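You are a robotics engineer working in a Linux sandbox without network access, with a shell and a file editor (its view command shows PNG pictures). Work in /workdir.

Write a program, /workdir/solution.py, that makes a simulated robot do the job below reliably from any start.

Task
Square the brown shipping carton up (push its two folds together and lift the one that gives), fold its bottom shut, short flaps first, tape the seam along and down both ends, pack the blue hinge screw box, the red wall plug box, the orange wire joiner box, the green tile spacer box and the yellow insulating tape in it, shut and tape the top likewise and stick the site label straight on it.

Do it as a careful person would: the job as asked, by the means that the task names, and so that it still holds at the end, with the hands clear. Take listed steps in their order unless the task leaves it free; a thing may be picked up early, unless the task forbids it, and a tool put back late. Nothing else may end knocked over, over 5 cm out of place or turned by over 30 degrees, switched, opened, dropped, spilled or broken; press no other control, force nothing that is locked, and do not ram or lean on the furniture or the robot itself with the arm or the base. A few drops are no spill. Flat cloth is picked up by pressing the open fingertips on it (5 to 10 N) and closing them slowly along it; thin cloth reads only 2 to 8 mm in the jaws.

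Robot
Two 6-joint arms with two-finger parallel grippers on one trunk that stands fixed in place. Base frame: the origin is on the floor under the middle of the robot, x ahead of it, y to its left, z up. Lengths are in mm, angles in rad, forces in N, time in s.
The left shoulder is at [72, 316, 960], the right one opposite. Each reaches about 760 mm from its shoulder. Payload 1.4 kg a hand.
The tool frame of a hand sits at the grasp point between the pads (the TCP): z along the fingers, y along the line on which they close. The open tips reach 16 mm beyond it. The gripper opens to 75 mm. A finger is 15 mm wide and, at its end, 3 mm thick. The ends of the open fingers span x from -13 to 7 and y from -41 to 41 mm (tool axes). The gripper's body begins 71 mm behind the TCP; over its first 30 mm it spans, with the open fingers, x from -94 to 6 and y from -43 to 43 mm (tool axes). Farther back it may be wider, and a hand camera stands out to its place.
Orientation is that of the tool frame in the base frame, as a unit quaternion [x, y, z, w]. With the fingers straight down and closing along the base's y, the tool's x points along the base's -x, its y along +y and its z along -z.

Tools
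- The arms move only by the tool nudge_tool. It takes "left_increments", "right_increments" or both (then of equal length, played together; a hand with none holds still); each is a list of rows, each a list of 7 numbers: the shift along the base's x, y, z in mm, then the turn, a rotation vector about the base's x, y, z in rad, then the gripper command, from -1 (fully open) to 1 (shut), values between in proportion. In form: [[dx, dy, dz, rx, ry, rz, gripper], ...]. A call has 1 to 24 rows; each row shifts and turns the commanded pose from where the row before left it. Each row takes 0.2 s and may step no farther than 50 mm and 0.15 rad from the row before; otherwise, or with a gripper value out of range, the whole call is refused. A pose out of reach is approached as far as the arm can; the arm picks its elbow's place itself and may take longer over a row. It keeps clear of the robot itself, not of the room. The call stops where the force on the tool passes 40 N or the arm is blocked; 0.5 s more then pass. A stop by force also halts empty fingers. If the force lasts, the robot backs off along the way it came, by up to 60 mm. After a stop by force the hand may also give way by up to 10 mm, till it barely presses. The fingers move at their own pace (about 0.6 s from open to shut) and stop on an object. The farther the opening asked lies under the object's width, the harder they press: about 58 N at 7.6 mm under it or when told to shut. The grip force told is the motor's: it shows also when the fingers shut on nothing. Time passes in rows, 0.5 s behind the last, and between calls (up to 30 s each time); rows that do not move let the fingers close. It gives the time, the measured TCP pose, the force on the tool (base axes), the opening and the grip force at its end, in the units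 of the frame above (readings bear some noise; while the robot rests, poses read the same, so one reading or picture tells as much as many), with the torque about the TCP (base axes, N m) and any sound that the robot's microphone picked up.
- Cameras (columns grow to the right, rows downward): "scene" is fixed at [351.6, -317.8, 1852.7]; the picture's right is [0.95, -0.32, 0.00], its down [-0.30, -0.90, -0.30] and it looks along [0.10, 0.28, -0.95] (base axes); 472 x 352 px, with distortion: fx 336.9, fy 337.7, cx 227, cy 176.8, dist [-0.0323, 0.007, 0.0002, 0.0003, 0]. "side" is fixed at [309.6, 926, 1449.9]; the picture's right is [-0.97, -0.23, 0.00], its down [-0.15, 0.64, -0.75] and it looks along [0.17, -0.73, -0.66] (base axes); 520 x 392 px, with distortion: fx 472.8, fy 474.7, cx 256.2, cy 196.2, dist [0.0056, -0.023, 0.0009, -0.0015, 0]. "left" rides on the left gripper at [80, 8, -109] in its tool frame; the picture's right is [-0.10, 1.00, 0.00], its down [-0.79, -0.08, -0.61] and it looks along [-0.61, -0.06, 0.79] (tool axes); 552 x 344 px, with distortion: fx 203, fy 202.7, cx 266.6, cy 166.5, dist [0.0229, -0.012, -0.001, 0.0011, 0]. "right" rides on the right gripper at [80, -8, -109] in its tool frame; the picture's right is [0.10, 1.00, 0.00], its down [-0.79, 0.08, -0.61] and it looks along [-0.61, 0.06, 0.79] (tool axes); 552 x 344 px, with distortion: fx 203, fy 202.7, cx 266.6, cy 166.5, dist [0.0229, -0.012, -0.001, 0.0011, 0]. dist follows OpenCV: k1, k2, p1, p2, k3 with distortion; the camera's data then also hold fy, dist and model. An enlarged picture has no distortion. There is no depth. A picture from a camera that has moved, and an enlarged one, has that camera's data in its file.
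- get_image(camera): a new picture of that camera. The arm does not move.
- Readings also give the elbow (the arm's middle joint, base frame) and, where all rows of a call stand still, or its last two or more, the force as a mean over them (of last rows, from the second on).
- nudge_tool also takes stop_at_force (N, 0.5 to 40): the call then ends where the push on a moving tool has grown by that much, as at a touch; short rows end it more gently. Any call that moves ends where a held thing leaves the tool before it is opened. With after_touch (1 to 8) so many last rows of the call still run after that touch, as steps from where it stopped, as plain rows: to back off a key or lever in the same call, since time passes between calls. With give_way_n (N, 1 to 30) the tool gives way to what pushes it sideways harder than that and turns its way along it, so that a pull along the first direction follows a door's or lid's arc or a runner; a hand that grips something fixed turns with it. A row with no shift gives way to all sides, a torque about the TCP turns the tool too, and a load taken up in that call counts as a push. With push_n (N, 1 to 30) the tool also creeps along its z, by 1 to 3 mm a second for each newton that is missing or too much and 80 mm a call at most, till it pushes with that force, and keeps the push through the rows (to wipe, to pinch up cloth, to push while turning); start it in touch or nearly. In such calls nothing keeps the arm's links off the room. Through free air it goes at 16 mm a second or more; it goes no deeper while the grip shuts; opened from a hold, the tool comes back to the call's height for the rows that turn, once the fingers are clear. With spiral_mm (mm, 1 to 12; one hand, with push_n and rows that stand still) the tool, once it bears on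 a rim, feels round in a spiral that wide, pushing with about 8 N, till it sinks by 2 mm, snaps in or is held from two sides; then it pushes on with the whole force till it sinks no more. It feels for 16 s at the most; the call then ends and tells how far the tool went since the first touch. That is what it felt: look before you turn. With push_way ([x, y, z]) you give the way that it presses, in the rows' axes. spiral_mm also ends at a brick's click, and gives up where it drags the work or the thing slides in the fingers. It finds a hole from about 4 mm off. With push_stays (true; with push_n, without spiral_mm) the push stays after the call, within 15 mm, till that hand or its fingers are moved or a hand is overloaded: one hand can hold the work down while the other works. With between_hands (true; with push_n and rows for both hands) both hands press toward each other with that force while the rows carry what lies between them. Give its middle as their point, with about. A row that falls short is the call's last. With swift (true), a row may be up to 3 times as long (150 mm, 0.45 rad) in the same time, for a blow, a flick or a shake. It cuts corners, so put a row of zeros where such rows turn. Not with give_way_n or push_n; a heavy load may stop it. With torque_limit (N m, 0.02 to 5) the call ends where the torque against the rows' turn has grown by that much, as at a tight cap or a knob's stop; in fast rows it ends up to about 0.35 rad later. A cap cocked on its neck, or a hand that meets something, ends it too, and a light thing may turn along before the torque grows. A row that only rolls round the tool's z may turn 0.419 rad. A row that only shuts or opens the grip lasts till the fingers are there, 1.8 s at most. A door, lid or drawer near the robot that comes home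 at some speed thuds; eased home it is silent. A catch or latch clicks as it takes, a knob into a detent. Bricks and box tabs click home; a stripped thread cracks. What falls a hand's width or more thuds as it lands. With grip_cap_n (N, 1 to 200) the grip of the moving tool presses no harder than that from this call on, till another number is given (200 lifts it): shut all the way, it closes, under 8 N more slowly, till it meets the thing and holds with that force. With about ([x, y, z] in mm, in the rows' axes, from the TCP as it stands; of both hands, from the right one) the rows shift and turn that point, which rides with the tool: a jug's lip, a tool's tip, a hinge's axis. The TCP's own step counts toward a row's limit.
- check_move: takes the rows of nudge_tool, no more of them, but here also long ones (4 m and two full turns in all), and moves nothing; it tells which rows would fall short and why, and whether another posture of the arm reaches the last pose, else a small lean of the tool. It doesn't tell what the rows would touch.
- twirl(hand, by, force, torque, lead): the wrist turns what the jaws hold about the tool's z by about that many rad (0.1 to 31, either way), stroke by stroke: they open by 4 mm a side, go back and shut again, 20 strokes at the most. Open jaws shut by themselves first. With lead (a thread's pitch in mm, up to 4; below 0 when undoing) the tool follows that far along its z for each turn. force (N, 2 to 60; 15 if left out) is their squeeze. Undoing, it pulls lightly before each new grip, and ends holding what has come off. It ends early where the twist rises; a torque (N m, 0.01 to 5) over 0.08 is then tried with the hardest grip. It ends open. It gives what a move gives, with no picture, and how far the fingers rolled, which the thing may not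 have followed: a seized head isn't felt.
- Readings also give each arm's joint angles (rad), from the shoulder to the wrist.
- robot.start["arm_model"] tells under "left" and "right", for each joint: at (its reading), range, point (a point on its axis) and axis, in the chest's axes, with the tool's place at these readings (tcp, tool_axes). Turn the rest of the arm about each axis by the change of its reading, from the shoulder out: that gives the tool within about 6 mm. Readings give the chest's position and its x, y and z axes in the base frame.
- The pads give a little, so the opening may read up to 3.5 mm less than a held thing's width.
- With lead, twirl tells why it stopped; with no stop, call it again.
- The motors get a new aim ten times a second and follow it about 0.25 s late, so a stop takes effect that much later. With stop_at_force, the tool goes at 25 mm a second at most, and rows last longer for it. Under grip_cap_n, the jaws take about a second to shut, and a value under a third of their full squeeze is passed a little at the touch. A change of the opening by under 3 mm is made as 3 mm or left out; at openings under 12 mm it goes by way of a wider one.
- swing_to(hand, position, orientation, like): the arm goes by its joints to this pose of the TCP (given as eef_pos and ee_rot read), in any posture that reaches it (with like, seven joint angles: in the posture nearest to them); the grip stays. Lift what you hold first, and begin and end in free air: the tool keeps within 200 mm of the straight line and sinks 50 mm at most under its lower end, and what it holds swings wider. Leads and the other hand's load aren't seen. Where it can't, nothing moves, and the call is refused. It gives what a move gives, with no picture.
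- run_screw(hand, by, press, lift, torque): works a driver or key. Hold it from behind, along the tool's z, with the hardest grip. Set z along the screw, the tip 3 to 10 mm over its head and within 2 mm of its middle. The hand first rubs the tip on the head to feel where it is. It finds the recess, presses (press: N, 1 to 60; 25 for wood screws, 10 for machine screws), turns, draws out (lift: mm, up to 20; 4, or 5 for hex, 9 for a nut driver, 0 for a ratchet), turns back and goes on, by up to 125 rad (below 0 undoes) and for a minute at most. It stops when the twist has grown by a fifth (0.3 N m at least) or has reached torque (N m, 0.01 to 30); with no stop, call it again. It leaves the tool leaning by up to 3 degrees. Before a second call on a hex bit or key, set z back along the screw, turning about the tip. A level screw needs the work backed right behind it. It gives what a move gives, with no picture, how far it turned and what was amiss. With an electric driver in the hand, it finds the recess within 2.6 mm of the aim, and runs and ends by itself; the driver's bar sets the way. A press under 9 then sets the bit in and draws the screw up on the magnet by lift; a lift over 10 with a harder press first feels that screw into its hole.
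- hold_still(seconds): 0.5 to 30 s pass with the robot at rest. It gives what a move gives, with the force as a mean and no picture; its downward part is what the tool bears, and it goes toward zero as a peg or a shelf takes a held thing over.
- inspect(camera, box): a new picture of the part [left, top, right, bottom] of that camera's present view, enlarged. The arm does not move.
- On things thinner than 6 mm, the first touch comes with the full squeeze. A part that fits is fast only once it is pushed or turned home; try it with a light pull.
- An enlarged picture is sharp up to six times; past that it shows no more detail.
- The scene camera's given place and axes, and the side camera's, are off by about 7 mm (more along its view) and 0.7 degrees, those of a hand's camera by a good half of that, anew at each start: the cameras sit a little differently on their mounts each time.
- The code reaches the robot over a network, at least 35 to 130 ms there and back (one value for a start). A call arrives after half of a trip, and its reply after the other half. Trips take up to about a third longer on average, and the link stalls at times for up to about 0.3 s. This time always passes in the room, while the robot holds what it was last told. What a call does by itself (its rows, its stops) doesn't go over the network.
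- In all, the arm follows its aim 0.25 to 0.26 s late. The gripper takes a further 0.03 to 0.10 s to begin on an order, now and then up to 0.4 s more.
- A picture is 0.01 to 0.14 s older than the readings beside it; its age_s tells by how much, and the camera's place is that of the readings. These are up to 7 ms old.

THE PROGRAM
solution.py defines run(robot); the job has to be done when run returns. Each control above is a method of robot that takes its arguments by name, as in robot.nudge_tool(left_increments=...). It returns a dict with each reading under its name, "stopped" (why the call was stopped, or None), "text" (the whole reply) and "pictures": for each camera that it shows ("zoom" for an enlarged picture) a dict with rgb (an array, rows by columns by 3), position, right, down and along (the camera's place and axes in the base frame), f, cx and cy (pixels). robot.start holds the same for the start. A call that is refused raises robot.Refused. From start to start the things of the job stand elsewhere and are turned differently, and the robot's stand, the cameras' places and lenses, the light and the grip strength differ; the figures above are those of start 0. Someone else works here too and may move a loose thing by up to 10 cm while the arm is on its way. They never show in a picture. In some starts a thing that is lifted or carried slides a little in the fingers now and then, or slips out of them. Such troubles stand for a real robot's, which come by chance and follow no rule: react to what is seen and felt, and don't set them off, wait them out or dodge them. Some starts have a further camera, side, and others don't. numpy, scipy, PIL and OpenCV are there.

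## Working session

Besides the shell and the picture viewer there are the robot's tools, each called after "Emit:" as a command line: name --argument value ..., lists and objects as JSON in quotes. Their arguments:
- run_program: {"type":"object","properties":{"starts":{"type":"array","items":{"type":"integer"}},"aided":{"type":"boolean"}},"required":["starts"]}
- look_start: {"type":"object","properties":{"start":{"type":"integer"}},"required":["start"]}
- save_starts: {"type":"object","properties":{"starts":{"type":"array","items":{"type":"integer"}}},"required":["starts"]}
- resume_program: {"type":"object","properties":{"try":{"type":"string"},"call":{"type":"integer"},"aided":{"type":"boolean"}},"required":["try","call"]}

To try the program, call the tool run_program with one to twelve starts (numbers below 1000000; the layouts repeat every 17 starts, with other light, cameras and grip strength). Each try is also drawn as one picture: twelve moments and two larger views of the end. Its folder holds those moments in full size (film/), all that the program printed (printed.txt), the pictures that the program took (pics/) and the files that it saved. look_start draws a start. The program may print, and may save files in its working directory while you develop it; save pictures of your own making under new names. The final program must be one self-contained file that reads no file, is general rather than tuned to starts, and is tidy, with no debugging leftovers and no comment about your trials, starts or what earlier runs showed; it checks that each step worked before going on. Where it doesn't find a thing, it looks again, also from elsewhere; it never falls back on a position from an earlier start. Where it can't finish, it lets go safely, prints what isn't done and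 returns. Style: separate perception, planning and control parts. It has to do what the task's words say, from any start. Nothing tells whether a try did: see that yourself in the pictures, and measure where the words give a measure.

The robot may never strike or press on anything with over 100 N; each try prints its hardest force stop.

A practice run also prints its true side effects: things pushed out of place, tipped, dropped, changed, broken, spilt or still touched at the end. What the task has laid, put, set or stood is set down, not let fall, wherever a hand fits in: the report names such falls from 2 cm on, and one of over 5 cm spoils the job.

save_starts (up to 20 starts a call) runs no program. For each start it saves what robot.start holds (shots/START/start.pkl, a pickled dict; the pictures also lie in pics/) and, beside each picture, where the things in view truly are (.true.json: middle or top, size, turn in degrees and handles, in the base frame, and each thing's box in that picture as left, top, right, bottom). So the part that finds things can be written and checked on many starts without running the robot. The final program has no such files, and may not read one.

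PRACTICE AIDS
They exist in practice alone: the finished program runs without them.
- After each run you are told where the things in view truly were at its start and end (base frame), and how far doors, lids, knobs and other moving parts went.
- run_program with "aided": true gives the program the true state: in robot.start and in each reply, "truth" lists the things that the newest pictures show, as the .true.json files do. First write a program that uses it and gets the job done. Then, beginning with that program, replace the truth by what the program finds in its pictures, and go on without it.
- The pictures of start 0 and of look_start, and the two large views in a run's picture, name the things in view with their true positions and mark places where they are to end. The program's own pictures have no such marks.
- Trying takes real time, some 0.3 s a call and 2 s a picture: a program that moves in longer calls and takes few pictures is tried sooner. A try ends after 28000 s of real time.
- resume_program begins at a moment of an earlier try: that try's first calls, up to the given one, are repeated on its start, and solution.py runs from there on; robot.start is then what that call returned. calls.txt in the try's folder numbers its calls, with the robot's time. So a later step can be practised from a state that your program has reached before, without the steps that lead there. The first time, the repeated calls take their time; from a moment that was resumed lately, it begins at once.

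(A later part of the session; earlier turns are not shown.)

```bash
cd /workdir && cat src/p_steps.py | sed -n 330,630p
```

```text
def carry_gun(w, grip, opening, release, lying):
    """Carries the gun in a firm grip, lets the table bear it, and draws the fingers off its handle."""
    arms, gun = w.arms, w.room.gun
    arms.grip({'right': opening})
    w.travel('right', grip.backed(45))
    grip_handle(w, grip, opening, 200)
    note_gun_held(w, grip.inv() * gun)
    arms.go('right', grip.moved(45 * Z), step=12)
    w.travel('right', release.moved(45 * Z))
    arms.go('right', release, step=10)
    arms.load['right'], w.room.gun = None, lying
    arms.go('right', release, loose=True)
    arms.grip({'right': across_handle(gun) + 14}, rows=3)
    arms.go('right', [release.backed(45), release.backed(45).moved(40 * Z)], step=15)


def push_gun(w, start, end, lying):
    w.arms.grip({'right': 0})
    w.travel('right', start.backed(45))
    w.room.gun = lying
    w.arms.go('right', [start, end, end.moved(12 * unit(start.p - end.p)), end.backed(45)], step=12)


def move_gun(w):
    """Brings the gun nearer to lying in its place: one on the wrong side is rolled a quarter turn, one hemmed in is got clear."""
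    carton, arm = w.carton(), w.arms.model['right']
    plan = plan_carrying_gun(arm, w.room, w.gun_home, w.arms.balls('left'))
    if plan:
        carry_gun(w, *plan)
    elif carton.y < SITE[1] + 100 and Obstacles(carton.boxes()).clearance(placed(GUN_BALLS, w.room.gun)) < 40:
        put_on_site(w, SITE + (0, 130))
    else:
        push_gun(w, *plan_pushing_gun(arm, w.room, w.gun_home, w.arms.balls('left')))


def gun_ready(w):
    """Whether the gun lies on its plate, in its place, with room for the fingers beside its handle."""
    gun = sight_gun(w)
    w.gun_home = w.gun_home or gun_place(w.room, gun)
    return norm(gun * HUB - w.gun_home * HUB) < 50 and gun.angle_to(w.gun_home) < 15 and room_beside_handle(w.room, gun, 32) > 3


TIDYING_GUN = Step('laying the tape gun in its place', move_gun, gun_ready, tries=12)


def take_gun(w):
    """Takes the gun lightly by the end of its handle and lifts it till it hangs; then grips it hard."""
    w.carry_out(PLACING)
    w.carry_out(TIDYING_GUN)
    require(norm(SITE - w.room.carton[:2]) < 40, 'the carton is off its place')
    gun = w.room.gun
    grip_handle(w, gun_grip(gun), opening_for_gun(w.room, gun), HOISTING_SQUEEZE)
    w.arms.go('right', hoisting_gun(gun), step=14, turn=5)
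    w.arms.grip({'right': 0}, cap=200, rows=3)
    note_gun_held(w, GUN_HELD)
    w.arms.shift('right', 40 * Z)


def gun_in_hand(w):
    return w.arms.load['right'] is not None and 16 < w.arms.width('right') < 27


def roll(w, K, *stations, step=12.0, **slant):
    """Takes the gun's roller through stations (y, z, lean, force)."""
    w.arms.go('right', [rolling(K, w.arms.load['right'].pose, *station, **slant) for station in stations], step=step)


def tape_right_half(w, shift):
    """The left hand presses the flaps shut while the gun runs along the seam to the right and down that end."""
    arms, carton, held = w.arms, w.carton(), measure_gun(w)
    K, shut, down = carton.pose.moved(shift), carton.but(upper=FOLDED), -6.8 * Z
    arms.grip({'left': PALM_OPENING})
    w.travel('left', palm(K, 38, 85, -45, 85))
    w.expect(shut)
    arms.go('left', [palm(K, 38, 85, -45, height, -press * Z) for height, press in ((50, 3), (25, 7), (0, 15))], step=12)
    w.suppose(shut)
    w.travel('right', rolling(K, held, 28, TOP + 35, 50))
    roll(w, K, (28, TOP + 12, 50), (28, TOP + 12, 50, down))
    roll(w, K, (-110, TOP + 12, 55, down))
    roll(w, K, (-110, TOP + 20, 58), (-END - 20, TOP + 12, 62), (-END - 18, TOP - 14, 65))
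    roll(w, K, (-END - 12, TOP - 14, 65), (-END - 12, TOP - 14, 65, 6.3 * Y))
    roll(w, K, (-END - 12, TOP - 55, 65, 6.3 * Y), step=8)
    roll(w, K, (-END - 16, TOP - 55, 65), (-END - 70, TOP - 40, 45), (-END - 90, TOP + 70, 30), step=25)
    arms.go('left', [palm(K, 38, 85, -45, 0, -4 * Z), palm(K, 38, 85, -45, 60)], step=20)
    w.travel('right', GUN_REST)


def tape_left_half(w, shift):
    """The left hand anchors the carton while the gun runs up the left end and on along the seam."""
    arms, K, held, down = w.arms, w.carton().pose.moved(shift), measure_gun(w), -7.3 * Z
    require(w.room.carton.upper == FOLDED, 'the tape does not hold the flaps down')
    arms.grip({'left': PALM_OPENING})
    w.travel('left', palm(K, -66, 0, -25, 30))
    arms.go('left', palm(K, -66, 0, -25, 0, -20 * Z).touch_first(), step=12)
    skew = left_end_skew(w.space('right', []), K, held)
    w.travel('right', rolling(K, held, END + 35, TOP - 46, 3, azimuth=5, skew=skew))
    arms.go('left', palm(K, -66, 0, -25, 0, vec(0, 3.5, -20)))
    roll(w, K, (END + 12, TOP - 48, 3), (END + 12, TOP - 48, 3, -6.5 * Y), azimuth=5, skew=skew)
    roll(w, K, (END + 12, TOP - 16, 3, -6.5 * Y), step=8, azimuth=5, skew=skew)
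    roll(w, K, (END + 20, TOP - 16, 8), (END + 18, TOP + 22, 18), azimuth=8, skew=skew)
    roll(w, K, (112, TOP + 22, 25), azimuth=8)
    roll(w, K, (112, TOP + 12, 25), (112, TOP + 12, 25, down), azimuth=8)
    roll(w, K, (15, TOP + 12, 25, down), azimuth=8)
    roll(w, K, (15, TOP + 45, 25), (-190, TOP + 60, 25), step=25)
    arms.go('left', [palm(K, -66, 0, -25, 0, -3 * Z), palm(K, -66, 0, -25, 40)], step=20)
    w.travel('right', GUN_REST)


def put_gun_back(w):
    """Stands the gun on its toe, loosens the grip and lets it swing back till it lies."""
    arms, home = w.arms, w.gun_home
    standing, swing = lowering_gun(home, measure_gun(w))
    w.travel('right', standing.moved(50 * Z))
    arms.go('right', standing, step=12)
    arms.load['right'], w.room.gun = None, home
    arms.grip({'right': 0}, cap=LOWERING_SQUEEZE, rows=3)
    arms.go('right', swing, step=14, turn=5)
    arms.grip({'right': opening_for_gun(w.room, home)})
    arms.shift('right', 90 * Z)


def tape_shut(w):
    """Takes the gun, runs it over each half of the seam that lacks tape, and puts it back."""
    shift = wobble(w.attempt, 7)
    w.carry_out(Step('taking the tape gun', take_gun, gun_in_hand))
    try:
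        for hand in w.untaped:
            (tape_left_half if hand == 'left' else tape_right_half)(w, shift)
    except Trouble:
        w.recover()
        raise
    finally:
        w.carry_out(Step('putting the tape gun back', put_gun_back, lambda w: not w.arms.load['right']))
        w.try_out(TIDYING_GUN)
        w.try_out(PLACING)


def taped(w):
    """Whether all of the seam and both ends show tape; notes the halves that do not."""
    carton = w.carton()

    def shown(hand):
        K, (seam, leg) = carton.pose, tape_cells(carton.pose, hand)
        return all(shows_tape(w.see(hand, np.vstack([cells + x * K.R[:, 0] for x in (-42, 0, 42)]), normal), K, cells)
                   for cells, normal in ((seam, Z), (leg, SIDE[hand] * K.R[:, 1])))

    w.untaped = [hand for hand in ('right', 'left') if carton.upper != FOLDED or not shown(hand)]
    return not w.untaped


# ======================================================================================
# CONTROL: packing
# ======================================================================================
def note_goods(w, chart, misfit=WELL_SEEN):
    """Notes those of the things yet to be packed that the chart shows on the table, and gives them."""
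    sightings = {goods: find_goods(chart, goods) for goods in GOODS if goods not in w.room.packed}
    seen = {goods: found.pose for goods, found in sightings.items() if found.misfit < misfit and not w.room.carton.covers(found.pose.p)}
    w.room.goods.update(seen)
    return seen


def search_goods(w, goods):
    """Looks for a thing all over the left side of the table; True if it is found."""
    w.room.goods.pop(goods, None)
    return any(goods in note_goods(w, Chart(views, *AREA['left'], TABLE_Z), 2 * WELL_SEEN) for views in w.sweep('left'))


def approach_goods(w, goods):
    """Brings the open hand over a thing and looks at it from there, till it is where it was expected; gives the plan."""
    w.arms.grip({'left': 75})
    for _ in range(4):
        require(goods in w.room.goods or search_goods(w, goods), 'the %s is not to be found' % goods.name)
        aimed, plan = w.room.goods[goods], plan_packing(w.arms.model['left'], w.room, goods)
        w.travel('left', plan.pick.backed(HOVER))
        chart = w.eyes.chart('left', aimed.p, 220)
        note_goods(w, chart)
        pose, misfit = find_goods(chart, goods)
        if pose and norm(pose.p - aimed.p) < 10 and (goods.round or abs(wrap(pose.yaw - aimed.yaw, 180)) < 10):
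            return plan._replace(pick=plan.pick.moved((pose.p - aimed.p) * (misfit < WELL_SEEN)))
        if misfit < 2 * WELL_SEEN:
            w.room.goods[goods] = pose
        else:
            del w.room.goods[goods]
    raise Trouble('the %s is not to be made out from the hand' % goods.name)


def pick_up(w, goods, plan):
    arms, (_, width, height) = w.arms, goods.size
    arms.go('left', plan.pick.backed(35), step=15)
    arms.go_on('left', [plan.pick], step=12)
    require(norm(arms.read('left').p - plan.pick.p) < 10, 'the fingers do not get round the %s' % goods.name)
    arms.grip({'left': 0}, cap=14, rows=5)
    require(height - 6 < arms.width('left') < width + 7, 'the %s is not between the fingers' % goods.name)
    held = plan.grip.inv()
    arms.load['left'] = Load(held, placed(goods_balls(goods), held), held.p, 1.0, goods)
    del w.room.goods[goods]
    arms.go('left', [plan.pick.moved(8 * Z), plan.pick.backed(50).moved(8 * Z)], step=15)


def set_down(w, goods, places):
    arms, room = w.arms, w.room
    opened = Space(arms.model['left'], hand_balls(goods.size[1] + SPARE), room.boxes())
    pose, _, place = setting_down(opened, goods, arms.load['left'].pose.inv(), places)
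    inside = room.carton.covers(place.p)
    way = w.space('left').way_up(pose.moved(2 * Z), 190 if inside else 70)
    w.travel('left', way[-1])
    arms.go('left', way[:4:-1], step=16)
    arms.go_on('left', way[4::-1], step=12)
    if arms.read('left').p[2] > pose.p[2] + 7:
        arms.shift('left', -min(14, arms.read('left').p[2] - pose.p[2]) * Z, step=7)
    if arms.read('left').p[2] > pose.p[2] + 15:
        arms.go('left', way[3:], step=20)
        raise Trouble('the %s does not go down into its place' % goods.name)
    arms.load['left'] = None
    if inside:
        room.packed[goods] = room.carton.pose.inv() * place
    else:
        room.goods[goods] = place
    arms.grip({'left': arms.width('left') + SPARE + 2}, rows=2)
    arms.go('left', way[1:], step=20, loose=True)


def pack(w, goods):
    carton = w.carton()
    if w.arms.load['left']:
        return set_down(w, goods, [(carton.pose * slot).moved(wobble(w.attempt, 6)) for slot in slots(goods)])
    plan = approach_goods(w, goods)
    pick_up(w, goods, plan)
    set_down(w, goods, plan.places)


def packed(w, goods):
    """Whether the thing shows inside the carton or, having been left there, nowhere else."""
    room = w.room
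    if w.arms.load['left'] or goods in room.goods:
        return False
    carton, left_at = w.carton(), room.packed.pop(goods, None)
    spots = left_at * (corners((30, 20, 0)) + goods.size[2] / 2 * Z) if left_at else corners((110, 170, 0))
    if shows_goods(w.see('left', carton.pose * spots), carton, goods) or left_at and not search_goods(w, goods):
        room.packed[goods] = left_at or slots(goods)[0]
    return goods in room.packed


# ======================================================================================
# CONTROL: the label
# ======================================================================================
def sight_label(w):
    """Looks at the label on its feeder from the hand; if it is not there, at that whole side of the table."""
    for _ in range(3):
        aimed = w.room.feeder
        view = w.look('right', aimed * lattice(170, 130), enlarged=False)
        found = find_label(Chart([view], aimed.p[:2] - 200, aimed.p[:2] + 200, LABEL_Z, step=1.0))
        if found.misfit < WELL_SEEN:
            w.room.feeder = found.pose
            return found.pose
        w.room.feeder = w.search('right', find_label, LABEL_Z) or aimed
    raise Trouble('the label is not on its feeder')


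def stick_label(w):
    """Peels the label off by its free end, lays it on the carton and presses it on."""
    arms, place = w.arms, label_place(w.carton().pose)
    feeder = sight_label(w)
    pitch, azimuth = label_approach(w.space('right', w.room.boxes(without=('feeder', 'carton'))), feeder, place)
    arms.grip({'left': 0, 'right': 30})
    before = on_label_end(feeder, LABEL_GRIP, 0, azimuth, pitch, 35)
    w.travel('right', before)
    arms.settle('right', before)
    arms.shift('right', 35 * before.R[:, 2], step=10)
    arms.grip({'right': 0}, cap=20, rows=4)
    arms.go('right', on_label_end(feeder, LABEL_GRIP, 110, azimuth, pitch), step=8)
    arms.load['right'] = Load(Pose(), vec(0, 0, 50, 65)[None], TIP, 0.0)
    over = on_label_end(place, LABEL_GRIP + 15, 90, azimuth, pitch)
    w.travel('right', over)
    arms.settle('right', over)
    offset = arms.goal['right'].p - over.p
    arms.load['right'] = None
    arms.go('right', [on_label_end(place, LABEL_GRIP + x, z, azimuth, pitch).moved(offset) for x, z in ((15, 55), (7, 38), (2, 20), (0, 9))], step=8)

    def dab(*spots):
        arms.go('left', [on_label(place, x, y, z, press) for x, y in spots for z, press in ((20, 0), (2, 6), (2, 6), (20, 0))], step=15)

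    w.travel('left', on_label(place, 45, 0, 40))
    dab((45, 0), (25, 0))
    arms.go('left', [on_label(place, 5, 0, 20), on_label(place, 5, 0, 2, 10)], step=15)
    arms.grip({'right': 14}, rows=3)
    arms.go('right', [on_label_end(place, x, z, azimuth, pitch) for x, z in ((-55, 14), (-100, 14), (-120, 40))], step=6, loose=True)
    arms.go('left', on_label(place, 5, 0, 20))
    dab((-12, 0), (-30, 0), (-48, 0))
    arms.go('left', on_label(place, -48, 0, 60))


def labelled(w):
    carton = w.carton()
    top = carton.pose * (lattice(2 * FLANK, 2 * END) + TOP * Z)
    found = find_label(Chart([w.see('left', top)], top.min(0)[:2] - 10, top.max(0)[:2] + 10, top[0, 2], step=1.0))
    if found.misfit > 2 * WELL_SEEN:
        return False
    require(abs(wrap(found.pose.yaw - label_place(carton.pose).yaw, 180)) < 10, 'the label is stuck on askew')
    return True
```

```bash
cd /workdir && for s in 34 37 39 41; do echo "#### $s"; grep -n "!!\|INJECT\|thud\|stopped\|GAVE\|CHECK" runs/081_start$s/log.txt | sed 's/ | S.*//' | cut -c1-170 | head -24; done
```

```text
#### 34
123:#241 take_gun:7 R(586 -307 1012) e(-51 -4 13) F(-2 -1 1) w0.0 stopped in row 5 (right hand): the held thing left the tool; the commanded pose is now the measured one
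137:#264 carry_gun:4 R(524 -341 837) e(-8 -18 20) F(1 0 0) w74.8 stopped in row 11 (right hand): the force on the tool passed its limit at 79 N (the readings are from aft
157:#302 carry_gun:4 R(496 -343 847) e(2 -38 41) F(0 1 0) w62.9 stopped in row 12 (right hand): the force on the tool passed its limit at 40 N (the readings are from afte
165:   !! TROUBLE at viewpoint:16 the right hand has no place to look from
170:   !! TROUBLE at viewpoint:16 the right hand has no place to look from
211:   !! TROUBLE at grip_handle:9 the tape gun's handle is not between the fingers
234:   !! TROUBLE at grip_handle:9 the tape gun's handle is not between the fingers
242:   !! TROUBLE at viewpoint:16 the right hand has no place to look from
259:   !! TROUBLE at grip_handle:9 the tape gun's handle is not between the fingers
279:   !! TROUBLE at grip_handle:9 the tape gun's handle is not between the fingers
289:   !! step failed: the tape gun's handle is not between the fingers
290:GAVE UP the tape gun's handle is not between the fingers
#### 37
126:   !! carton seen wrongly
128:   !! TROUBLE at take_by_end_walls:3 the left hand does not reach there
133:   !! carton seen wrongly
134:   !! TROUBLE at take_by_end_walls:3 the left hand does not reach there
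139:   !! carton seen wrongly
140:   !! TROUBLE at take_by_end_walls:3 the left hand does not reach there
145:   !! carton seen wrongly
146:   !! TROUBLE at take_by_end_walls:3 the left hand does not reach there
151:   !! carton seen wrongly
152:   !! step failed: the left hand does not reach there
153:GAVE UP the left hand does not reach there
#### 39
221:#428 pick_up:3 w0.0 CHECK left hand would fall short: row 3 (row 3: the arm would meet the robot's body; short by 7.0 mm and 0.0 rad; no clear posture reaches the las
223:   !! TROUBLE at pick_up:4 the fingers do not get round the blue hinge screw box
224:   !! step failed: the fingers do not get round the blue hinge screw box
235:#448 pick_up:3 w0.0 CHECK left hand would fall short: row 3 (row 3: the arm would meet the robot's body; short by 7.0 mm and 0.0 rad; no clear posture reaches the las
237:   !! TROUBLE at pick_up:4 the fingers do not get round the blue hinge screw box
238:   !! step failed: the fingers do not get round the blue hinge screw box
249:#468 pick_up:3 w0.0 CHECK left hand would fall short: row 3 (row 3: the arm would meet the robot's body; short by 9.0 mm and 0.0 rad; no clear posture reaches the las
251:   !! TROUBLE at pick_up:4 the fingers do not get round the blue hinge screw box
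252:   !! step failed: the fingers do not get round the blue hinge screw box
263:#488 pick_up:3 w0.0 CHECK left hand would fall short: row 3 (row 3: the arm would meet the robot's body; short by 7.0 mm and 0.0 rad; no clear posture reaches the las
265:   !! TROUBLE at pick_up:4 the fingers do not get round the blue hinge screw box
266:   !! step failed: the fingers do not get round the blue hinge screw box
277:#508 pick_up:3 w0.0 CHECK left hand would fall short: row 3 (row 3: the arm would meet the robot's body; short by 7.0 mm and 0.0 rad; no clear posture reaches the las
279:   !! TROUBLE at pick_up:4 the fingers do not get round the blue hinge screw box
280:   !! step failed: the fingers do not get round the blue hinge screw box
291:#528 pick_up:3 w0.0 CHECK left hand would fall short: row 3 (row 3: the arm would meet the robot's body; short by 6.0 mm and 0.0 rad; no clear posture reaches the las
293:   !! TROUBLE at pick_up:4 the fingers do not get round the blue hinge screw box
294:   !! step failed: the fingers do not get round the blue hinge screw box
305:#548 pick_up:3 w0.0 CHECK left hand would fall short: row 3 (row 3: the arm would meet the robot's body; short by 7.0 mm and 0.0 rad; no clear posture reaches the las
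307:   !! TROUBLE at pick_up:4 the fingers do not get round the blue hinge screw box
308:   !! step failed: the fingers do not get round the blue hinge screw box
314:GAVE UP the fingers do not get round the blue hinge screw box
#### 41
375:   INJECTED SLIP
397:#765 carry_gun:4 R(439 -506 861) e(-22 -20 60) F(1 -1 1) w62.0 stopped in row 14 (right hand): the force on the tool passed its limit at 40 N (the readings are from a
409:#784 carry_gun:4 R(431 -495 854) e(-22 -21 54) F(1 -1 0) w62.0 stopped in row 14 (right hand): the force on the tool passed its limit at 40 N (the readings are from a
423:   !! TROUBLE at grip_handle:4 something is in the way of the right hand
438:   !! TROUBLE at grip_handle:4 something is in the way of the right hand
452:   !! TROUBLE at grip_handle:4 something is in the way of the right hand
480:   !! TROUBLE at grip_handle:4 something is in the way of the right hand
494:   !! TROUBLE at grip_handle:4 something is in the way of the right hand
509:   !! TROUBLE at grip_handle:4 something is in the way of the right hand
523:   !! TROUBLE at grip_handle:4 something is in the way of the right hand
537:   !! TROUBLE at grip_handle:4 something is in the way of the right hand
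550:#1020 carry_gun:4 R(436 -490 850) e(-19 -19 49) F(0 -1 2) w62.0 stopped in row 13 (right hand): the force on the tool passed its limit at 40 N (the readings are from 
563:   !! step failed: injected slip
586:   !! TROUBLE at grip_handle:9 the tape gun's handle is not between the fingers
614:   !! TROUBLE at grip_handle:6 the fingers do not get down round the tape gun's handle
651:#1201 take_gun:7 R(407 -372 842) e(-182 14 -158) F(-0 -0 -0) w0.0 stopped in row 8 (right hand): the held thing left the tool; the commanded pose is now the measured 
```

```bash
cd /workdir && cat src/k_poses.py | sed -n 1,400p | grep -n "^def \|^[A-Z_]* *=\|^[A-Z_, ]* = " | cut -c1-150; sed -n 116,160p runs/081_start34/log.txt | sed 's/ | S.*//' | cut -c1-210
```

```text
6:SITE = vec(440, -15)  # where the carton stands while it is closed and packed: within both hands' reach
7:PARKED = vec(-1.45, -0.15, 1.75, 1.45, 1.57, 0)
8:READY = vec(-0.75, -0.1, 1.55, 1.2, 1.57, 0)
9:CALIBRATION_JOINTS = ((-0.46, 0.4, 2.04, 0.77, 0.91, 1.79), (0.0, 0.45, 1.3, 1.25, 1.57, 0.6), (0.72, 0.9, 1.01, 1.35, 1.53, 0.38),
12:CORNER = vec(5, 0, 16)  # the shut fingertips' corner on the camera's side
13:END_FLAP = {'left': LEFT, 'right': RIGHT}
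16:def touch(frame, point, axes, force=(0, 0, 0), tip=TIP):
21:def wobble(attempt, size):
26:def flap_axes(flap, angle):
31:def on_flap(flap, angle, out, gap=0.0, y=0.0):
38:def flat_site(room, arms):
58:def on_flat_carton(carton, hand, height, force=(0, 0, 0)):
64:def wedge(carton, x, z, force=(0, 0, 0)):
69:def at_right_fold(carton, y, z, force=(0, 0, 0), lean=0.2):
73:def raising_wall(carton, angle, force=(0, 0, 0)):
79:def on_top_flap(K, bend):
85:def astride_top_flap(K):
89:def before_top_flap(K):
93:def tipping_up(carton):
97:        R = rot(Z, (1 - t) * carton.yaw) @ rot(Y, angle - 90)
104:def on_standing_flap(carton, hand):
109:def on_end_wall(K, hand, x, z, gap=0.0, press=0.0, lift=0.0, pitch=8):
115:def stopping(K, hand, gap=0.0, press=0.0):
120:def on_short_flap(K, hand, angle, gap=2.0, push=0.0):
127:def folding_short_flap(K, hand, angle):
133:def bridging(K, height, press=0.0):
140:def on_far_flap_end(K, angle, bending=False):
148:def on_far_flap(K, angle, gap=3.0, press=0.0):
152:def on_near_flap(K, angle, gap=3.0, press=0.0):
157:PALM_OPENING = 60
160:def palm(K, x, y, azimuth, height=0.0, force=(0, 0, 0)):
170:GUN_GRIP = vec(-29, 0, 7)  # where on its handle the gun is taken
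171:PADS = vec(-3, 0, 6)       # where in the tool frame it pivots between the fingers
173:GUN_SWING = ((0, 90), (4, 90), (11, 88), (19, 80), (26, 70), (33, 55), (39, 36), (45, 19), (52, 9), (60, 2), (69, -3))
175:RIGHTING = {0: ((0, 0, 0),), 90: ((35, 0, 0), (48, 0, 0)), -90: ((-35, 0, 0), (-48, 0, 0)), 180: ((-100, 8, -90),), -180: ((-100, 8, -90),)}
176:GUN_REST = Pose((470, -400, 1110), heading(2))
177:GUN_SHOWN = Pose((440, -490, 970), rot(X, 80) @ rot(Y, 90)) * GUN_HELD.inv()
178:ROLLER_AIM = ((-END - 10, -110, 110, END + 10), (9, 15, 2, 6))  # along the seam: by how much the soft wrist leaves the roller short of it
179:LABEL_GRIP = -40.0
182:def gun_grip(gun):
186:def room_beside_handle(room, gun, opening):
190:def opening_for_gun(room, gun):
195:def gun_place(room, gun):
206:def hand_ease(arm, pose, opening, boxes, other_arm):
212:def plan_carrying_gun(arm, room, home, other_arm):
241:def plan_pushing_gun(arm, room, home, other_arm):
262:def tilting_gun(lying, pivot, slope, pitch, borne):
268:def hoisting_gun(gun):
273:def lowering_gun(home, held):
282:def rolling(K, held, y, z, lean, force=(0, 0, 0), azimuth=0.0, skew=0.0):
290:def left_end_skew(space, K, held):
299:def label_place(K):
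303:def on_label_end(label, x, z, azimuth, pitch=18.0, back=0.0):
308:def label_approach(space, feeder, place):
319:def on_label(label, x, y, z, press=0.0):
326:FLOOR = 2 * CARD - TOP  # height of the carton's floor in its frame
327:SPARE = 8               # by how much the fingers open to let go
328:HOVER = 70              # from how far the hand takes its last look at a thing
330:SPOTS = dict(zip(GOODS, ([(46, -70, 0)], [(-30, -68, 0)], [(46, 34, 0)], [(-29, 35, 0)], [(8, 15, 36), (8, -40, 40), (8, -60, 40)])))
336:def slots(goods):
341:def goods_balls(goods):
349:def grips(goods):
357:def setting_down(space, goods, grip, places):
364:def plan_taking(arm, room, goods, places):
381:def clearing(room, goods):
389:def plan_packing(arm, room, goods):
   GUN seen (454 -312 769) 2 r0 true (451 -311 769) yaw 2.0 tilt 0 fresh
#229 grip_handle:2 R(432 -311 879) e(0 -1 -1) F(1 -1 0) w31.9
#231 grip_handle:3 R(428 -313 801) e(1 -0 3) F(-3 0 1) w31.9
#233 grip_handle:4 R(427 -313 797) e(1 0 2) F(1 0 0) w31.9
#235 grip_handle:5 R(428 -313 760) e(2 -0 3) F(1 0 0) w31.9
#237 grip_handle:8 R(426 -314 758) e(0 -1 1) F(-1 0 0) w22.0
#239 take_gun:7 R(535 -309 946) e(-102 -6 -53) F(0 1 -1) w22.0
#241 take_gun:7 R(586 -307 1012) e(-51 -4 13) F(-2 -1 1) w0.0 stopped in row 5 (right hand): the held thing left the tool; the commanded pose is now the measured one
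#242 wait:1
#244 recover:10 L(289 512 1062) e(0 0 0) F(-0 1 1) w0.0
#246 recover:10 R(586 -309 1012) e(-0 -1 -0) F(0 1 0) w0.0
#248 recover:16 R(288 -514 1062) e(1 1 -3) F(-0 0 -3) w0.0
   SEEN S(440 -12) y-0.5 s-2 (48 53 83 88)  TRUE S(439 -13) y-1.0 s-2 (48 53 89 89) fits (1.21) 1 1.21
#251 sight_gun:2 R(287 -515 1063) e(0 0 -2) F(-0 -1 -0) w74.8
#253 sight_gun:8 R(425 -313 881) e(-2 0 1) F(-5 0 -1) w74.8
#256 sight_gun:11 R(294 -370 1004) e(1 -0 0) F(1 0 1) w74.8
   GUN seen (510 -335 773) 28 r-90 true (459 -328 825) yaw 19.0 tilt 90 fresh
#259 carton:4 R(286 -515 1064) e(-1 -0 -1) F(-1 1 -1) w74.8
   SEEN S(440 -12) y-0.5 s-2 (48 53 83 88)  TRUE S(439 -13) y-1.0 s-2 (48 53 89 89) fits (1.21) 1 1.21
   CARRY (36 -4 0) 74.0 roll -90 -> (440 -280 769) 0 0
#262 carry_gun:3 R(285 -516 1064) e(-2 -1 -1) F(-1 1 -1) w74.8
#264 carry_gun:4 R(524 -341 837) e(-8 -18 20) F(1 0 0) w74.8 stopped in row 11 (right hand): the force on the tool passed its limit at 79 N (the readings are from after the stop); the commanded pose is now the 
#265 wait:1
#267 recover:10 L(289 512 1061) e(0 0 0) F(1 -0 0) w0.0
#269 recover:10 R(524 -341 837) e(0 0 0) F(1 -0 0) w74.8
#271 recover:11 R(524 -341 837) e(0 0 0) F(1 -0 -0) w74.8
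#273 recover:16 R(288 -515 1062) e(1 0 -2) F(2 -1 2) w74.8
#275 sight_gun:11 R(435 -311 1037) e(-2 -0 1) F(-2 -0 -2) w74.8
#278 sight_gun:11 R(381 -429 1024) e(-0 -1 -2) F(0 -1 -0) w74.8
#281 sight_gun:11 R(467 -242 917) e(-1 -2 -0) F(-1 0 -2) w74.8
#284 sight_gun:8 R(459 -373 879) e(-2 1 -1) F(-5 1 -0) w74.8
#286 wait:1
#288 recover:10 L(289 512 1061) e(0 0 0) F(-1 1 -0) w0.0
#290 recover:10 R(459 -372 878) e(-1 1 -2) F(2 0 1) w74.8
#292 recover:16 R(287 -516 1064) e(-0 -1 -1) F(-1 1 -1) w74.8
#294 sight_gun:11 R(484 -334 932) e(-2 -3 0) F(-1 -0 0) w74.8
   GUN seen (497 -312 773) 18 r-90 true (459 -327 825) yaw 20.0 tilt 90 fresh
#297 carton:4 R(287 -516 1062) e(1 -1 -2) F(2 -1 2) w74.8
   SEEN S(440 -12) y-0.4 s-2 (47 53 83 88)  TRUE S(439 -13) y-1.0 s-2 (48 53 89 89) fits (1.21) 1 1.21
   CARRY (19 -4 0) 62.0 roll -90 -> (440 -280 769) 0 0
#300 carry_gun:3 R(285 -515 1062) e(-2 0 -3) F(1 -1 1) w62.9
#302 carry_gun:4 R(496 -343 847) e(2 -38 41) F(0 1 0) w62.9 stopped in row 12 (right hand): the force on the tool passed its limit at 40 N (the readings are from after the stop); the commanded pose is now the m
#303 wait:1
#305 recover:10 L(289 511 1060) e(0 0 -1) F(-1 0 -0) w0.0
#307 recover:10 R(496 -343 846) e(0 0 0) F(1 0 -1) w62.9
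```

```bash
cd /workdir && cat src/z_dev.py | sed -n 1,187p | cut -c1-170 | head -120; cat exp/g13.py
```

```text
# ---- development layer (never part of the final program) ----
import glob, io, os, pickle, sys, time, traceback
np.set_printoptions(precision=0, suppress=True, linewidth=220)
_LOG = open('log.txt', 'w')
SLOW = RENUMBER = None; TRIES = 4
LAST_STEP, SNAP, SNAP_CAMS, ASSIST, FORCE = 99, None, ('side',), set(), set()
def log(*a):
    print(*a, file=_LOG); _LOG.flush()
def fmt(v, k=0): return '(' + ' '.join('%.*f' % (k, x) for x in v) + ')'
def cfmt(c): return 'none' if c is None else '%s%s y%.1f s%.0f %s' % ('L' if c.lying else 'S', fmt(c[:2]), c.yaw, c.shear, fmt(c.upper))
def where():
    fr = sys._getframe(2)
    while fr.f_back and (fr.f_code.co_name in ('go', 'go_on', 'shift', 'settle', 'travel', 'roll', 'stand_back', 'dab', 'move', 'play', 'grip', 'picture', 'chart', 'look'
        last = fr.f_code.co_name; fr = fr.f_back
    return '%s:%d' % (fr.f_code.co_name, fr.f_lineno - fr.f_code.co_firstlineno)
def true_carton(T, top):
    f = T.get('carton')
    if not f: return None
    walls = sorted((t for k, t in T.items() if k.endswith(' wall')), key=lambda t: -t['n'])
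    now = 2 if not walls else walls[0]['now'] if 'back' not in walls[0]['name'] else 180 - walls[0]['now']
    shear, yaw, lying = (90 - now if top else now - 90), wrap(f['yaw'] + 90, 180), f['tilt'] < 45 or f['tilt'] > 135
    if lying: d = vec(0, -2 * INNER_W * sin(shear) if top else 0, 0)
    else: d = vec(INNER_W * cos(shear) + CARD / 2, INNER_W * sin(shear), 0) * (-1 if top else 1)
    p = f['centre'] + rot(Z, yaw) @ d
    names = ('back', 'front', 'left', 'right') if top else ('front', 'back', 'left', 'right')
    upper = tuple(T.get('carton %s %s flap' % (n, 'top' if top else 'bottom'), {}).get('now', 0) for n in names)
    return Carton(p[0], p[1], yaw, lying, FLAT if shear < -85 else shear, upper, FOLDED if top else UP)

class Spy:
    def __init__(self, robot):
        self._r = robot; self.start = robot.start; self.Refused = robot.Refused
        self.n = self.moved_at = 0; self.truth = {}; self.w = None; self.shown = ''; self.hist = []; self.busy = False
        self._take(robot.start)
    def _take(self, r):
        for t in r.get('truth', []): self.truth[t['name'].replace('brown shipping ', '')] = dict(t, n=self.n)
    def top(self):
        T = self.truth
        return bool(self.w and self.w.room.carton and self.w.room.carton.lower == FOLDED)
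    def carton(self, top=None): return true_carton(self.truth, self.top() if top is None else top)
    def __getattr__(self, name):
        f = getattr(self._r, name)
        def call(**kw):
            r = f(**kw); self.n += 1; self._take(r); at = where()
            if name == 'check_move':
                if 'fall short' in r['text']: log('#%d %s w0.0 CHECK %s' % (self.n, at, r['text'][:150].replace('\n', ' ')))
                return r
            self.hist.append((self.n, name, at, kw, {k: v for k, v in r.items() if k != 'pictures'}))
            if name in ('nudge_tool', 'hold_still'):
                self.moved_at = self.n; A = self.w.arms; s = ''
                extra = [l for l in r['text'].split('\n') if not l.startswith(('left_', 'right_', 'chest', 'time_s')) and 'joints allow' not in l and 'stops so far' not i
                for h in HANDS:
                    if h + '_increments' in kw:
                        P = A.model[h].tool(np.delete(np.array(r[h + '_joint angles'], float), 2))
                        s += ' %s%s e%s F%s w%.1f' % (h[0].upper(), fmt(P * TIP), fmt(P * TIP - A.goal[h] * TIP), fmt(r[h + '_wrist_force']), r[h + '_grip_width'])
                c = self.carton(); t = self.truth.get('carton')
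                c = c and cfmt(c) + (' tilt%d' % t['tilt'] if t['tilt'] not in (0, 90, 180) else '')
                log('#%d %s%s%s' % (self.n, at, s, ' | ' + c if c and c != self.shown else ''), *extra); self.shown = c
            return r
        return call
    def snap(self, name, cam='side', at=None, size=520):
        if cam not in self.start['pictures'] and cam not in self.cams: cam = 'scene'
        if cam in HANDS: p = self.get_image(camera=cam)['pictures'][cam]; v = View(p, self.w.eyes.place(cam))
        else:
            at = vec(*self.w.room.carton[:2], 850) if at is None else at
            p = self.inspect(camera=cam, box=View(self.cams[cam]).window(corners((size * .6,) * 3) + at))['pictures']['zoom']
            v = View(p, self.w.eyes.scene if cam == 'scene' else None)
        cv2.imwrite('s%04d_%s_%s.png' % (self.n, name.replace(':', '-'), cam), p['rgb'][..., ::-1])
        return v

def _dump(obj, name):
    class P(pickle.Pickler):
        def persistent_id(self, o):
            if o is SPY: return 'robot'
            if isinstance(o, type) and globals().get(o.__name__) is o: return o.__name__
    import copyreg
    def enc(o):
        if o is SPY: return ('@robot',)
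        if isinstance(o, tuple) and hasattr(o, '_fields'): return ('@nt', type(o).__name__, [enc(x) for x in o])
        if isinstance(o, tuple): return ('@t', [enc(x) for x in o])
        if isinstance(o, list): return [enc(x) for x in o]
        if isinstance(o, dict): return ('@d', [(enc(k), enc(v)) for k, v in o.items()])
        if globals().get(type(o).__name__) is type(o):
            if id(o) in memo: return ('@ref', id(o))
            memo[id(o)] = o
            return ('@o', type(o).__name__, id(o), {k: enc(v) for k, v in o.__dict__.items()})
        return o
    memo = {}
    pickle.dump(enc(obj), open(name, 'wb'))
def _load(name, robot=None):
    memo = {}
    def dec(o):
        if isinstance(o, list): return [dec(x) for x in o]
        if not isinstance(o, tuple): return o
        if o[0] == '@robot': return robot
        if o[0] == '@nt': return globals()[o[1]](*dec(o[2]))
        if o[0] == '@t': return tuple(dec(o[1]))
        if o[0] == '@d': return {dec(k): dec(v) for k, v in o[1]}
        if o[0] == '@ref': return memo[o[1]]
        x = memo[o[2]] = object.__new__(globals()[o[1]]); x.__dict__.update({k: dec(v) for k, v in o[3].items()}); return x
    return dec(pickle.load(open(name, 'rb')))
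def _key(r): return '%.1f_%d' % (r['time_s'], round(1000 * sum(abs(x) for h in HANDS for x in r[h + '_joint angles'])))

_picture = Eyes.picture
def _pic(self, camera, points=None):
    v = _picture(self, camera, points)
    _dump(dict(view=v, truth=SPY.truth, balls=self.hidden(), tools={h: self.body.read(h) for h in HANDS}, room=SPY.w.room, guesses=SPY.w.guesses,
               widths={h: self.body.width(h) for h in HANDS}), 'p%04d_%s_%s.pkl' % (SPY.n, where().split(':')[0], camera))
    return v
Eyes.picture = _pic
FITS = []; _fit = fit_carton
def fit_carton(*a, **k):
    r = _fit(*a, **k); FITS.append(r[1]); return r
_carton = Eyes.carton
def _see_carton(self, guesses, *a, **k):
    try: c = _carton(self, guesses, *a, **k)
    except Trouble:
        if 'carton' not in ASSIST: raise
        c = None
def _gun_truth(tag):
    t = SPY.truth['red tape gun']; log('   GUN', tag, fmt(t['handles'][0]), 'yaw', t['yaw'], 'tilt', t['tilt'], 'fresh' if t['n'] >= SPY.n - 1 else 'old')
_cg, _pg, _sg = carry_gun, push_gun, sight_gun
def carry_gun(w, grip, opening, release, lying):
    log('   CARRY', fmt(w.room.gun.inv() * grip.p), opening, 'roll', roll_of(w.room.gun), '->', fmt(lying.p), round(lying.yaw), roll_of(lying)); _cg(w, grip, opening, release, lying)
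def push_gun(w, a, b, lying):
    log('   PUSH ->', fmt(lying.p)); _pg(w, a, b, lying)
def sight_gun(w):
    g = _sg(w); _gun_truth('seen %s %d r%d true' % (fmt(g.p), g.yaw, roll_of(g))); return g

_play = Arms.play; _INJ = {}
def _inject(self, aims, loose=False, **k):
    w = SPY.w
    if 'right' in aims and self.load['right'] and self.load['right'].weight > 3 and INJECT(w) and not _INJ.get('done'):
        rng = np.random.default_rng(int(abs(w.room.feeder.p[0]) * 1000))
        _INJ['rows'] = _INJ.get('rows', 0) + len(aims['right'][:24]); over = _INJ['rows'] - rng.integers(10, 260)
        if over > 0:
            _INJ['done'] = True; n = max(1, len(aims['right'][:24]) - over)
            _play(self, {h: p[:n] for h, p in aims.items()}, loose, **k); self.opening['right'] = 27
            try: _play(self, {h: (p[n:n + 2] or p[-1:]) for h, p in aims.items()}, True)
            finally: log('   INJECTED SLIP'); self.grip({'right': 0}, rows=3); SPY.snap('dropped', 'scene', at=vec(500, -200, 780), size=900); _gun_truth('dropped'); self.goal.update({h: self.read(h) for h in HANDS})
            raise Trouble('injected slip')
    return _play(self, aims, loose, **k)
Arms.play = _inject
```

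```bash
cd /workdir && sed -n 165,296p src/k_poses.py; grep -n "GUN" src/c_things.py | head -30; ls runs/081_start34 | grep "p02[5-9]\|p03[0-3]"
```

```text
# ======================================================================================
# PLANNING: the tape gun and the label
# ======================================================================================
GUN_GRIP = vec(-29, 0, 7)  # where on its handle the gun is taken
PADS = vec(-3, 0, 6)       # where in the tool frame it pivots between the fingers
# The gun's slope, raised on its toe, and the hand's pitch. While the gun is steep the hand hardly turns, lest it drag the toe along.
GUN_SWING = ((0, 90), (4, 90), (11, 88), (19, 80), (26, 70), (33, 55), (39, 36), (45, 19), (52, 9), (60, 2), (69, -3))
# For each side that the gun may lie on: the roll and the slope at which to let go of it, and the side that it settles on then.
RIGHTING = {0: ((0, 0, 0),), 90: ((35, 0, 0), (48, 0, 0)), -90: ((-35, 0, 0), (-48, 0, 0)), 180: ((-100, 8, -90),), -180: ((-100, 8, -90),)}
GUN_REST = Pose((470, -400, 1110), heading(2))
GUN_SHOWN = Pose((440, -490, 970), rot(X, 80) @ rot(Y, 90)) * GUN_HELD.inv()
ROLLER_AIM = ((-END - 10, -110, 110, END + 10), (9, 15, 2, 6))  # along the seam: by how much the soft wrist leaves the roller short of it
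LABEL_GRIP = -40.0


def gun_grip(gun):
    return level_pose(*gun.p, gun.yaw) * Pose(GUN_GRIP, heading(90))


def room_beside_handle(room, gun, opening):
    return Obstacles(room.boxes(without=('gun',))).clearance(placed(hand_balls(opening), gun_grip(gun)))


def opening_for_gun(room, gun):
    """As wide as the things beside the gun's handle allow."""
    return next((opening for opening in (44, 40, 36) if room_beside_handle(room, gun, opening) > 8), 32)


def gun_place(room, gun):
    """Where to put the gun back: where it lay, or a little aside where that leaves the hand more room."""
    others = Obstacles(room.boxes(without=('gun',)))

    def ease(place):
        free = min(20, room_beside_handle(room, place, 44), others.clearance(placed(GUN_BALLS, place)))
        return free - norm(place.p - gun.p) / 4 - place.angle_to(gun) / 2

    return max((gun * level_pose(0, aside, 0, turn) for aside in range(-30, 31, 3) for turn in (-8, -4, 0, 4, 8)), key=ease)


def hand_ease(arm, pose, opening, boxes, other_arm):
    """The room that the hand has at a pose near the table, and on its way there."""
    space = Space(arm, hand_balls(round(opening)), boxes, other_arm)
    return min(15, Obstacles(boxes).clearance(placed(space.outline, pose)), 4 * space.ease(pose, 4), space.ease(pose.backed(45), 15))


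def plan_carrying_gun(arm, room, home, other_arm):
    """A firm grip on the gun's handle, the opening for it, where to let go, and how the gun will lie then; or None."""
    gun, others, clutter = room.gun, room.boxes(without=('gun',)), room.boxes(without=('handle',))
    obstacles, openings = Obstacles(others), across_handle(gun) + vec(14, 20, 28, 40)

    def grips():
        for along, pitch, turn, tilt in itertools.product((35, 18, 0, -25, -45), (90, 70, 50), (0, 180), (0, -15, 15)):
            grip = Pose(gun * (along * X) + 4 * Z, rot(gun.R[:, 0], tilt) @ heading(pitch, gun.yaw + turn))
            free = {opening: hand_ease(arm, grip, opening, clutter, other_arm) for opening in openings}
            opening = max(free, key=lambda opening: free[opening] + opening / 2)
            if free[opening] > 2:
                yield free[opening] + along / 4 + opening / 2 - 2 * abs(tilt), grip, opening

    def places():
        spots = [level_pose(x, y, 0, yaw) for x in range(380, 561, 60) for y in range(-480, -199, 40) for yaw in range(-90, 61, 30)]
        for (roll, slope, rest), spot in itertools.product(RIGHTING[roll_of(gun)], [level_pose(*home.p[:2], 0, home.yaw)] + spots):
            held, lying = spot * resting_gun(roll, slope), spot * resting_gun(rest)
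            free = min(obstacles.clearance(np.vstack([placed(GUN_BALLS, held), placed(GUN_BALLS, lying)])), room_beside_handle(room, lying, 40))
            if free > (20 if roll else 2) and (roll or norm(lying.p - gun.p) > 15):
                yield min(free, 45 if roll else 2) - norm(lying.p - home.p) / 5 - abs(spot.yaw - home.yaw) / 4, held, lying

    for (_, grip, opening), (_, held, lying) in sorted(itertools.product(grips(), places()), key=lambda move: -move[0][0] - move[1][0]):
        release = held * gun.inv() * grip
        if release.R[2, 2] < 0 and arm.margin([release, release.moved(45 * Z)]) > 0.06:
            if hand_ease(arm, release, openings[0], others, other_arm) > 4:
                return grip, opening, release, lying
    return None


def plan_pushing_gun(arm, room, home, other_arm):
    """Where the shut fingertips start and end a push on the gun's roll that brings it clear of its neighbours, and where it will lie."""
    gun, others = room.gun, room.boxes(without=('gun',))
    roll, obstacles = Pose((*(gun * (HUB * (1, 1, 0)))[:2], TABLE_Z + 32)), Obstacles(others)

    def pushes():
        for azimuth, far in itertools.product(range(0, 360, 15), (50, 80, 110)):
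            way = rot(Z, azimuth) @ X
            before, midway, after = (obstacles.clearance(placed(GUN_BALLS, gun.moved(share * far * way))) for share in (0, 0.5, 1))
            pushed = gun.moved(far * way)
            if min(midway, after) > min(before, 10) and 340 < pushed.p[0] < max(540, gun.p[0]):
                yield min(after, 50) + min(room_beside_handle(room, pushed, 44), 20) - norm(pushed.p - home.p) / 3, way, far

    for _, way, far in sorted(pushes(), key=lambda push: -push[0]):
        for run_up, pitch, azimuth, twist in itertools.product((80, 105), (70, 55), (0, 30, -30, 60), (0, 90, -90)):
            start, end = (touch(roll, by * way, heading(pitch, azimuth, twist)) for by in (-run_up, far - 55))
            if hand_ease(arm, start, 0, room.boxes(), other_arm) > 2 and hand_ease(arm, end, 0, others, other_arm) > 5:
                return start, end, gun.moved(far * way)
    raise Trouble('there is no way to move the tape gun from where it lies')


def tilting_gun(lying, pivot, slope, pitch, borne):
    """The right hand's pose that has the gun, which pivots about a point of its own, raised on its toe."""
    point, axes = lying.turned(rot(lying.R[:, 1], slope), lying * GUN_TOE) * pivot, heading(pitch, lying.yaw)
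    return Pose(point - axes @ PADS, axes).pushing(borne * Z, point)


def hoisting_gun(gun):
    """The right hand's way that raises the lightly held handle and turns under it, till the gun hangs from the fingers."""
    return [tilting_gun(gun, gun.inv() * gun_grip(gun) * PADS, slope, pitch, 2.3 + slope / 60) for slope, pitch in GUN_SWING[1:]]


def lowering_gun(home, held):
    """The way back: the hand's pose that stands the gun on its toe, and those that lay it down."""
    pivot, bend = held.inv() * PADS, deg(math.atan2(held.R[0, 0], held.R[2, 0]))
    first = np.clip(64 - bend, -4, 12)
    return (tilting_gun(home, pivot, bend + first, first, 0),
            [tilting_gun(home, (pivot[0], 0, np.interp(slope, (0, 60), (-2, pivot[2]))), slope, max(pitch, first), 0.6)
             for slope, pitch in GUN_SWING[::-1] if slope < bend + first - 3])


def rolling(K, held, y, z, lean, force=(0, 0, 0), azimuth=0.0, skew=0.0):
    """The right hand's pose that has the gun's roller over the seam at y, z; its handle leans to the right, and back by `skew`."""
    x = np.interp(y, *ROLLER_AIM)
    gun = touch(K, (x, y, z), rot(Y, -skew) @ rot(Z, azimuth) @ rot(X, lean) @ rot(Y, 90), force, ROLLER)
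    tool = gun * held.inv()
    return Pose(tool.p, tool.R, gun.loads)


def left_end_skew(space, K, held):
    """The skew that leaves the right arm the most reach and the most room while the gun runs up the left end."""
    def ease(skew):
        joints = [space.arm.joints(rolling(K, held, END + y, TOP + z, 3, azimuth=5, skew=skew)) for y, z in ((35, -46), (12, -16))]
        return min(min(space.clearance(q), 100 * joint_margin(q)) for q in joints)

    return max(range(-9, 18, 2), key=ease)
79:GUN_Z, GUN_WEIGHT, GUN_RED = 769.0, 3.9, (-8, 7, 100)
81:ROLLER, GUN_MASS_CENTRE, GUN_TOE = vec(231, -34, 0), vec(111, 14, 0), vec(241, -1, -29)
83:GUN_PARTS = ((RED, np.vstack([corners(vec(*HANDLE) - cut) for cut in ((0, 6, 10), (6, 0, 10), (6, 8, 2))])),  # handle
87:GUN_HULL = np.vstack([points for _, points in GUN_PARTS] + [prism(ring(ROLLER, 14)[::4], -24, 24), prism(ring(HUB, 10)[::4], 27)])
88:GUN_BALLS = np.vstack([beads((-60, 0, 0), (60, 0, 0), 13, 12), beads(ROLLER - 20 * Z, ROLLER + 20 * Z, 12, 10),
91:GUN_HELD = Pose((23, 0, 13), rot(Y, -18))  # about how it hangs in the right hand's tool frame
101:    return Pose((TABLE_Z - (GUN_HULL @ R[2]).min()) * Z, R)
p0254_sight_gun_right.pkl
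p0257_sight_gun_right.pkl
p0260_views_scene.pkl
p0276_sight_gun_right.pkl
p0279_sight_gun_right.pkl
p0282_sight_gun_right.pkl
p0285_sight_gun_right.pkl
p0295_sight_gun_right.pkl
p0298_views_scene.pkl
p0314_sight_gun_right.pkl
p0317_sight_gun_right.pkl
p0332_sight_gun_right.pkl
p0337_survey_scene.pkl
p0338_survey_scene.pkl
p0339_survey_scene.pkl
```

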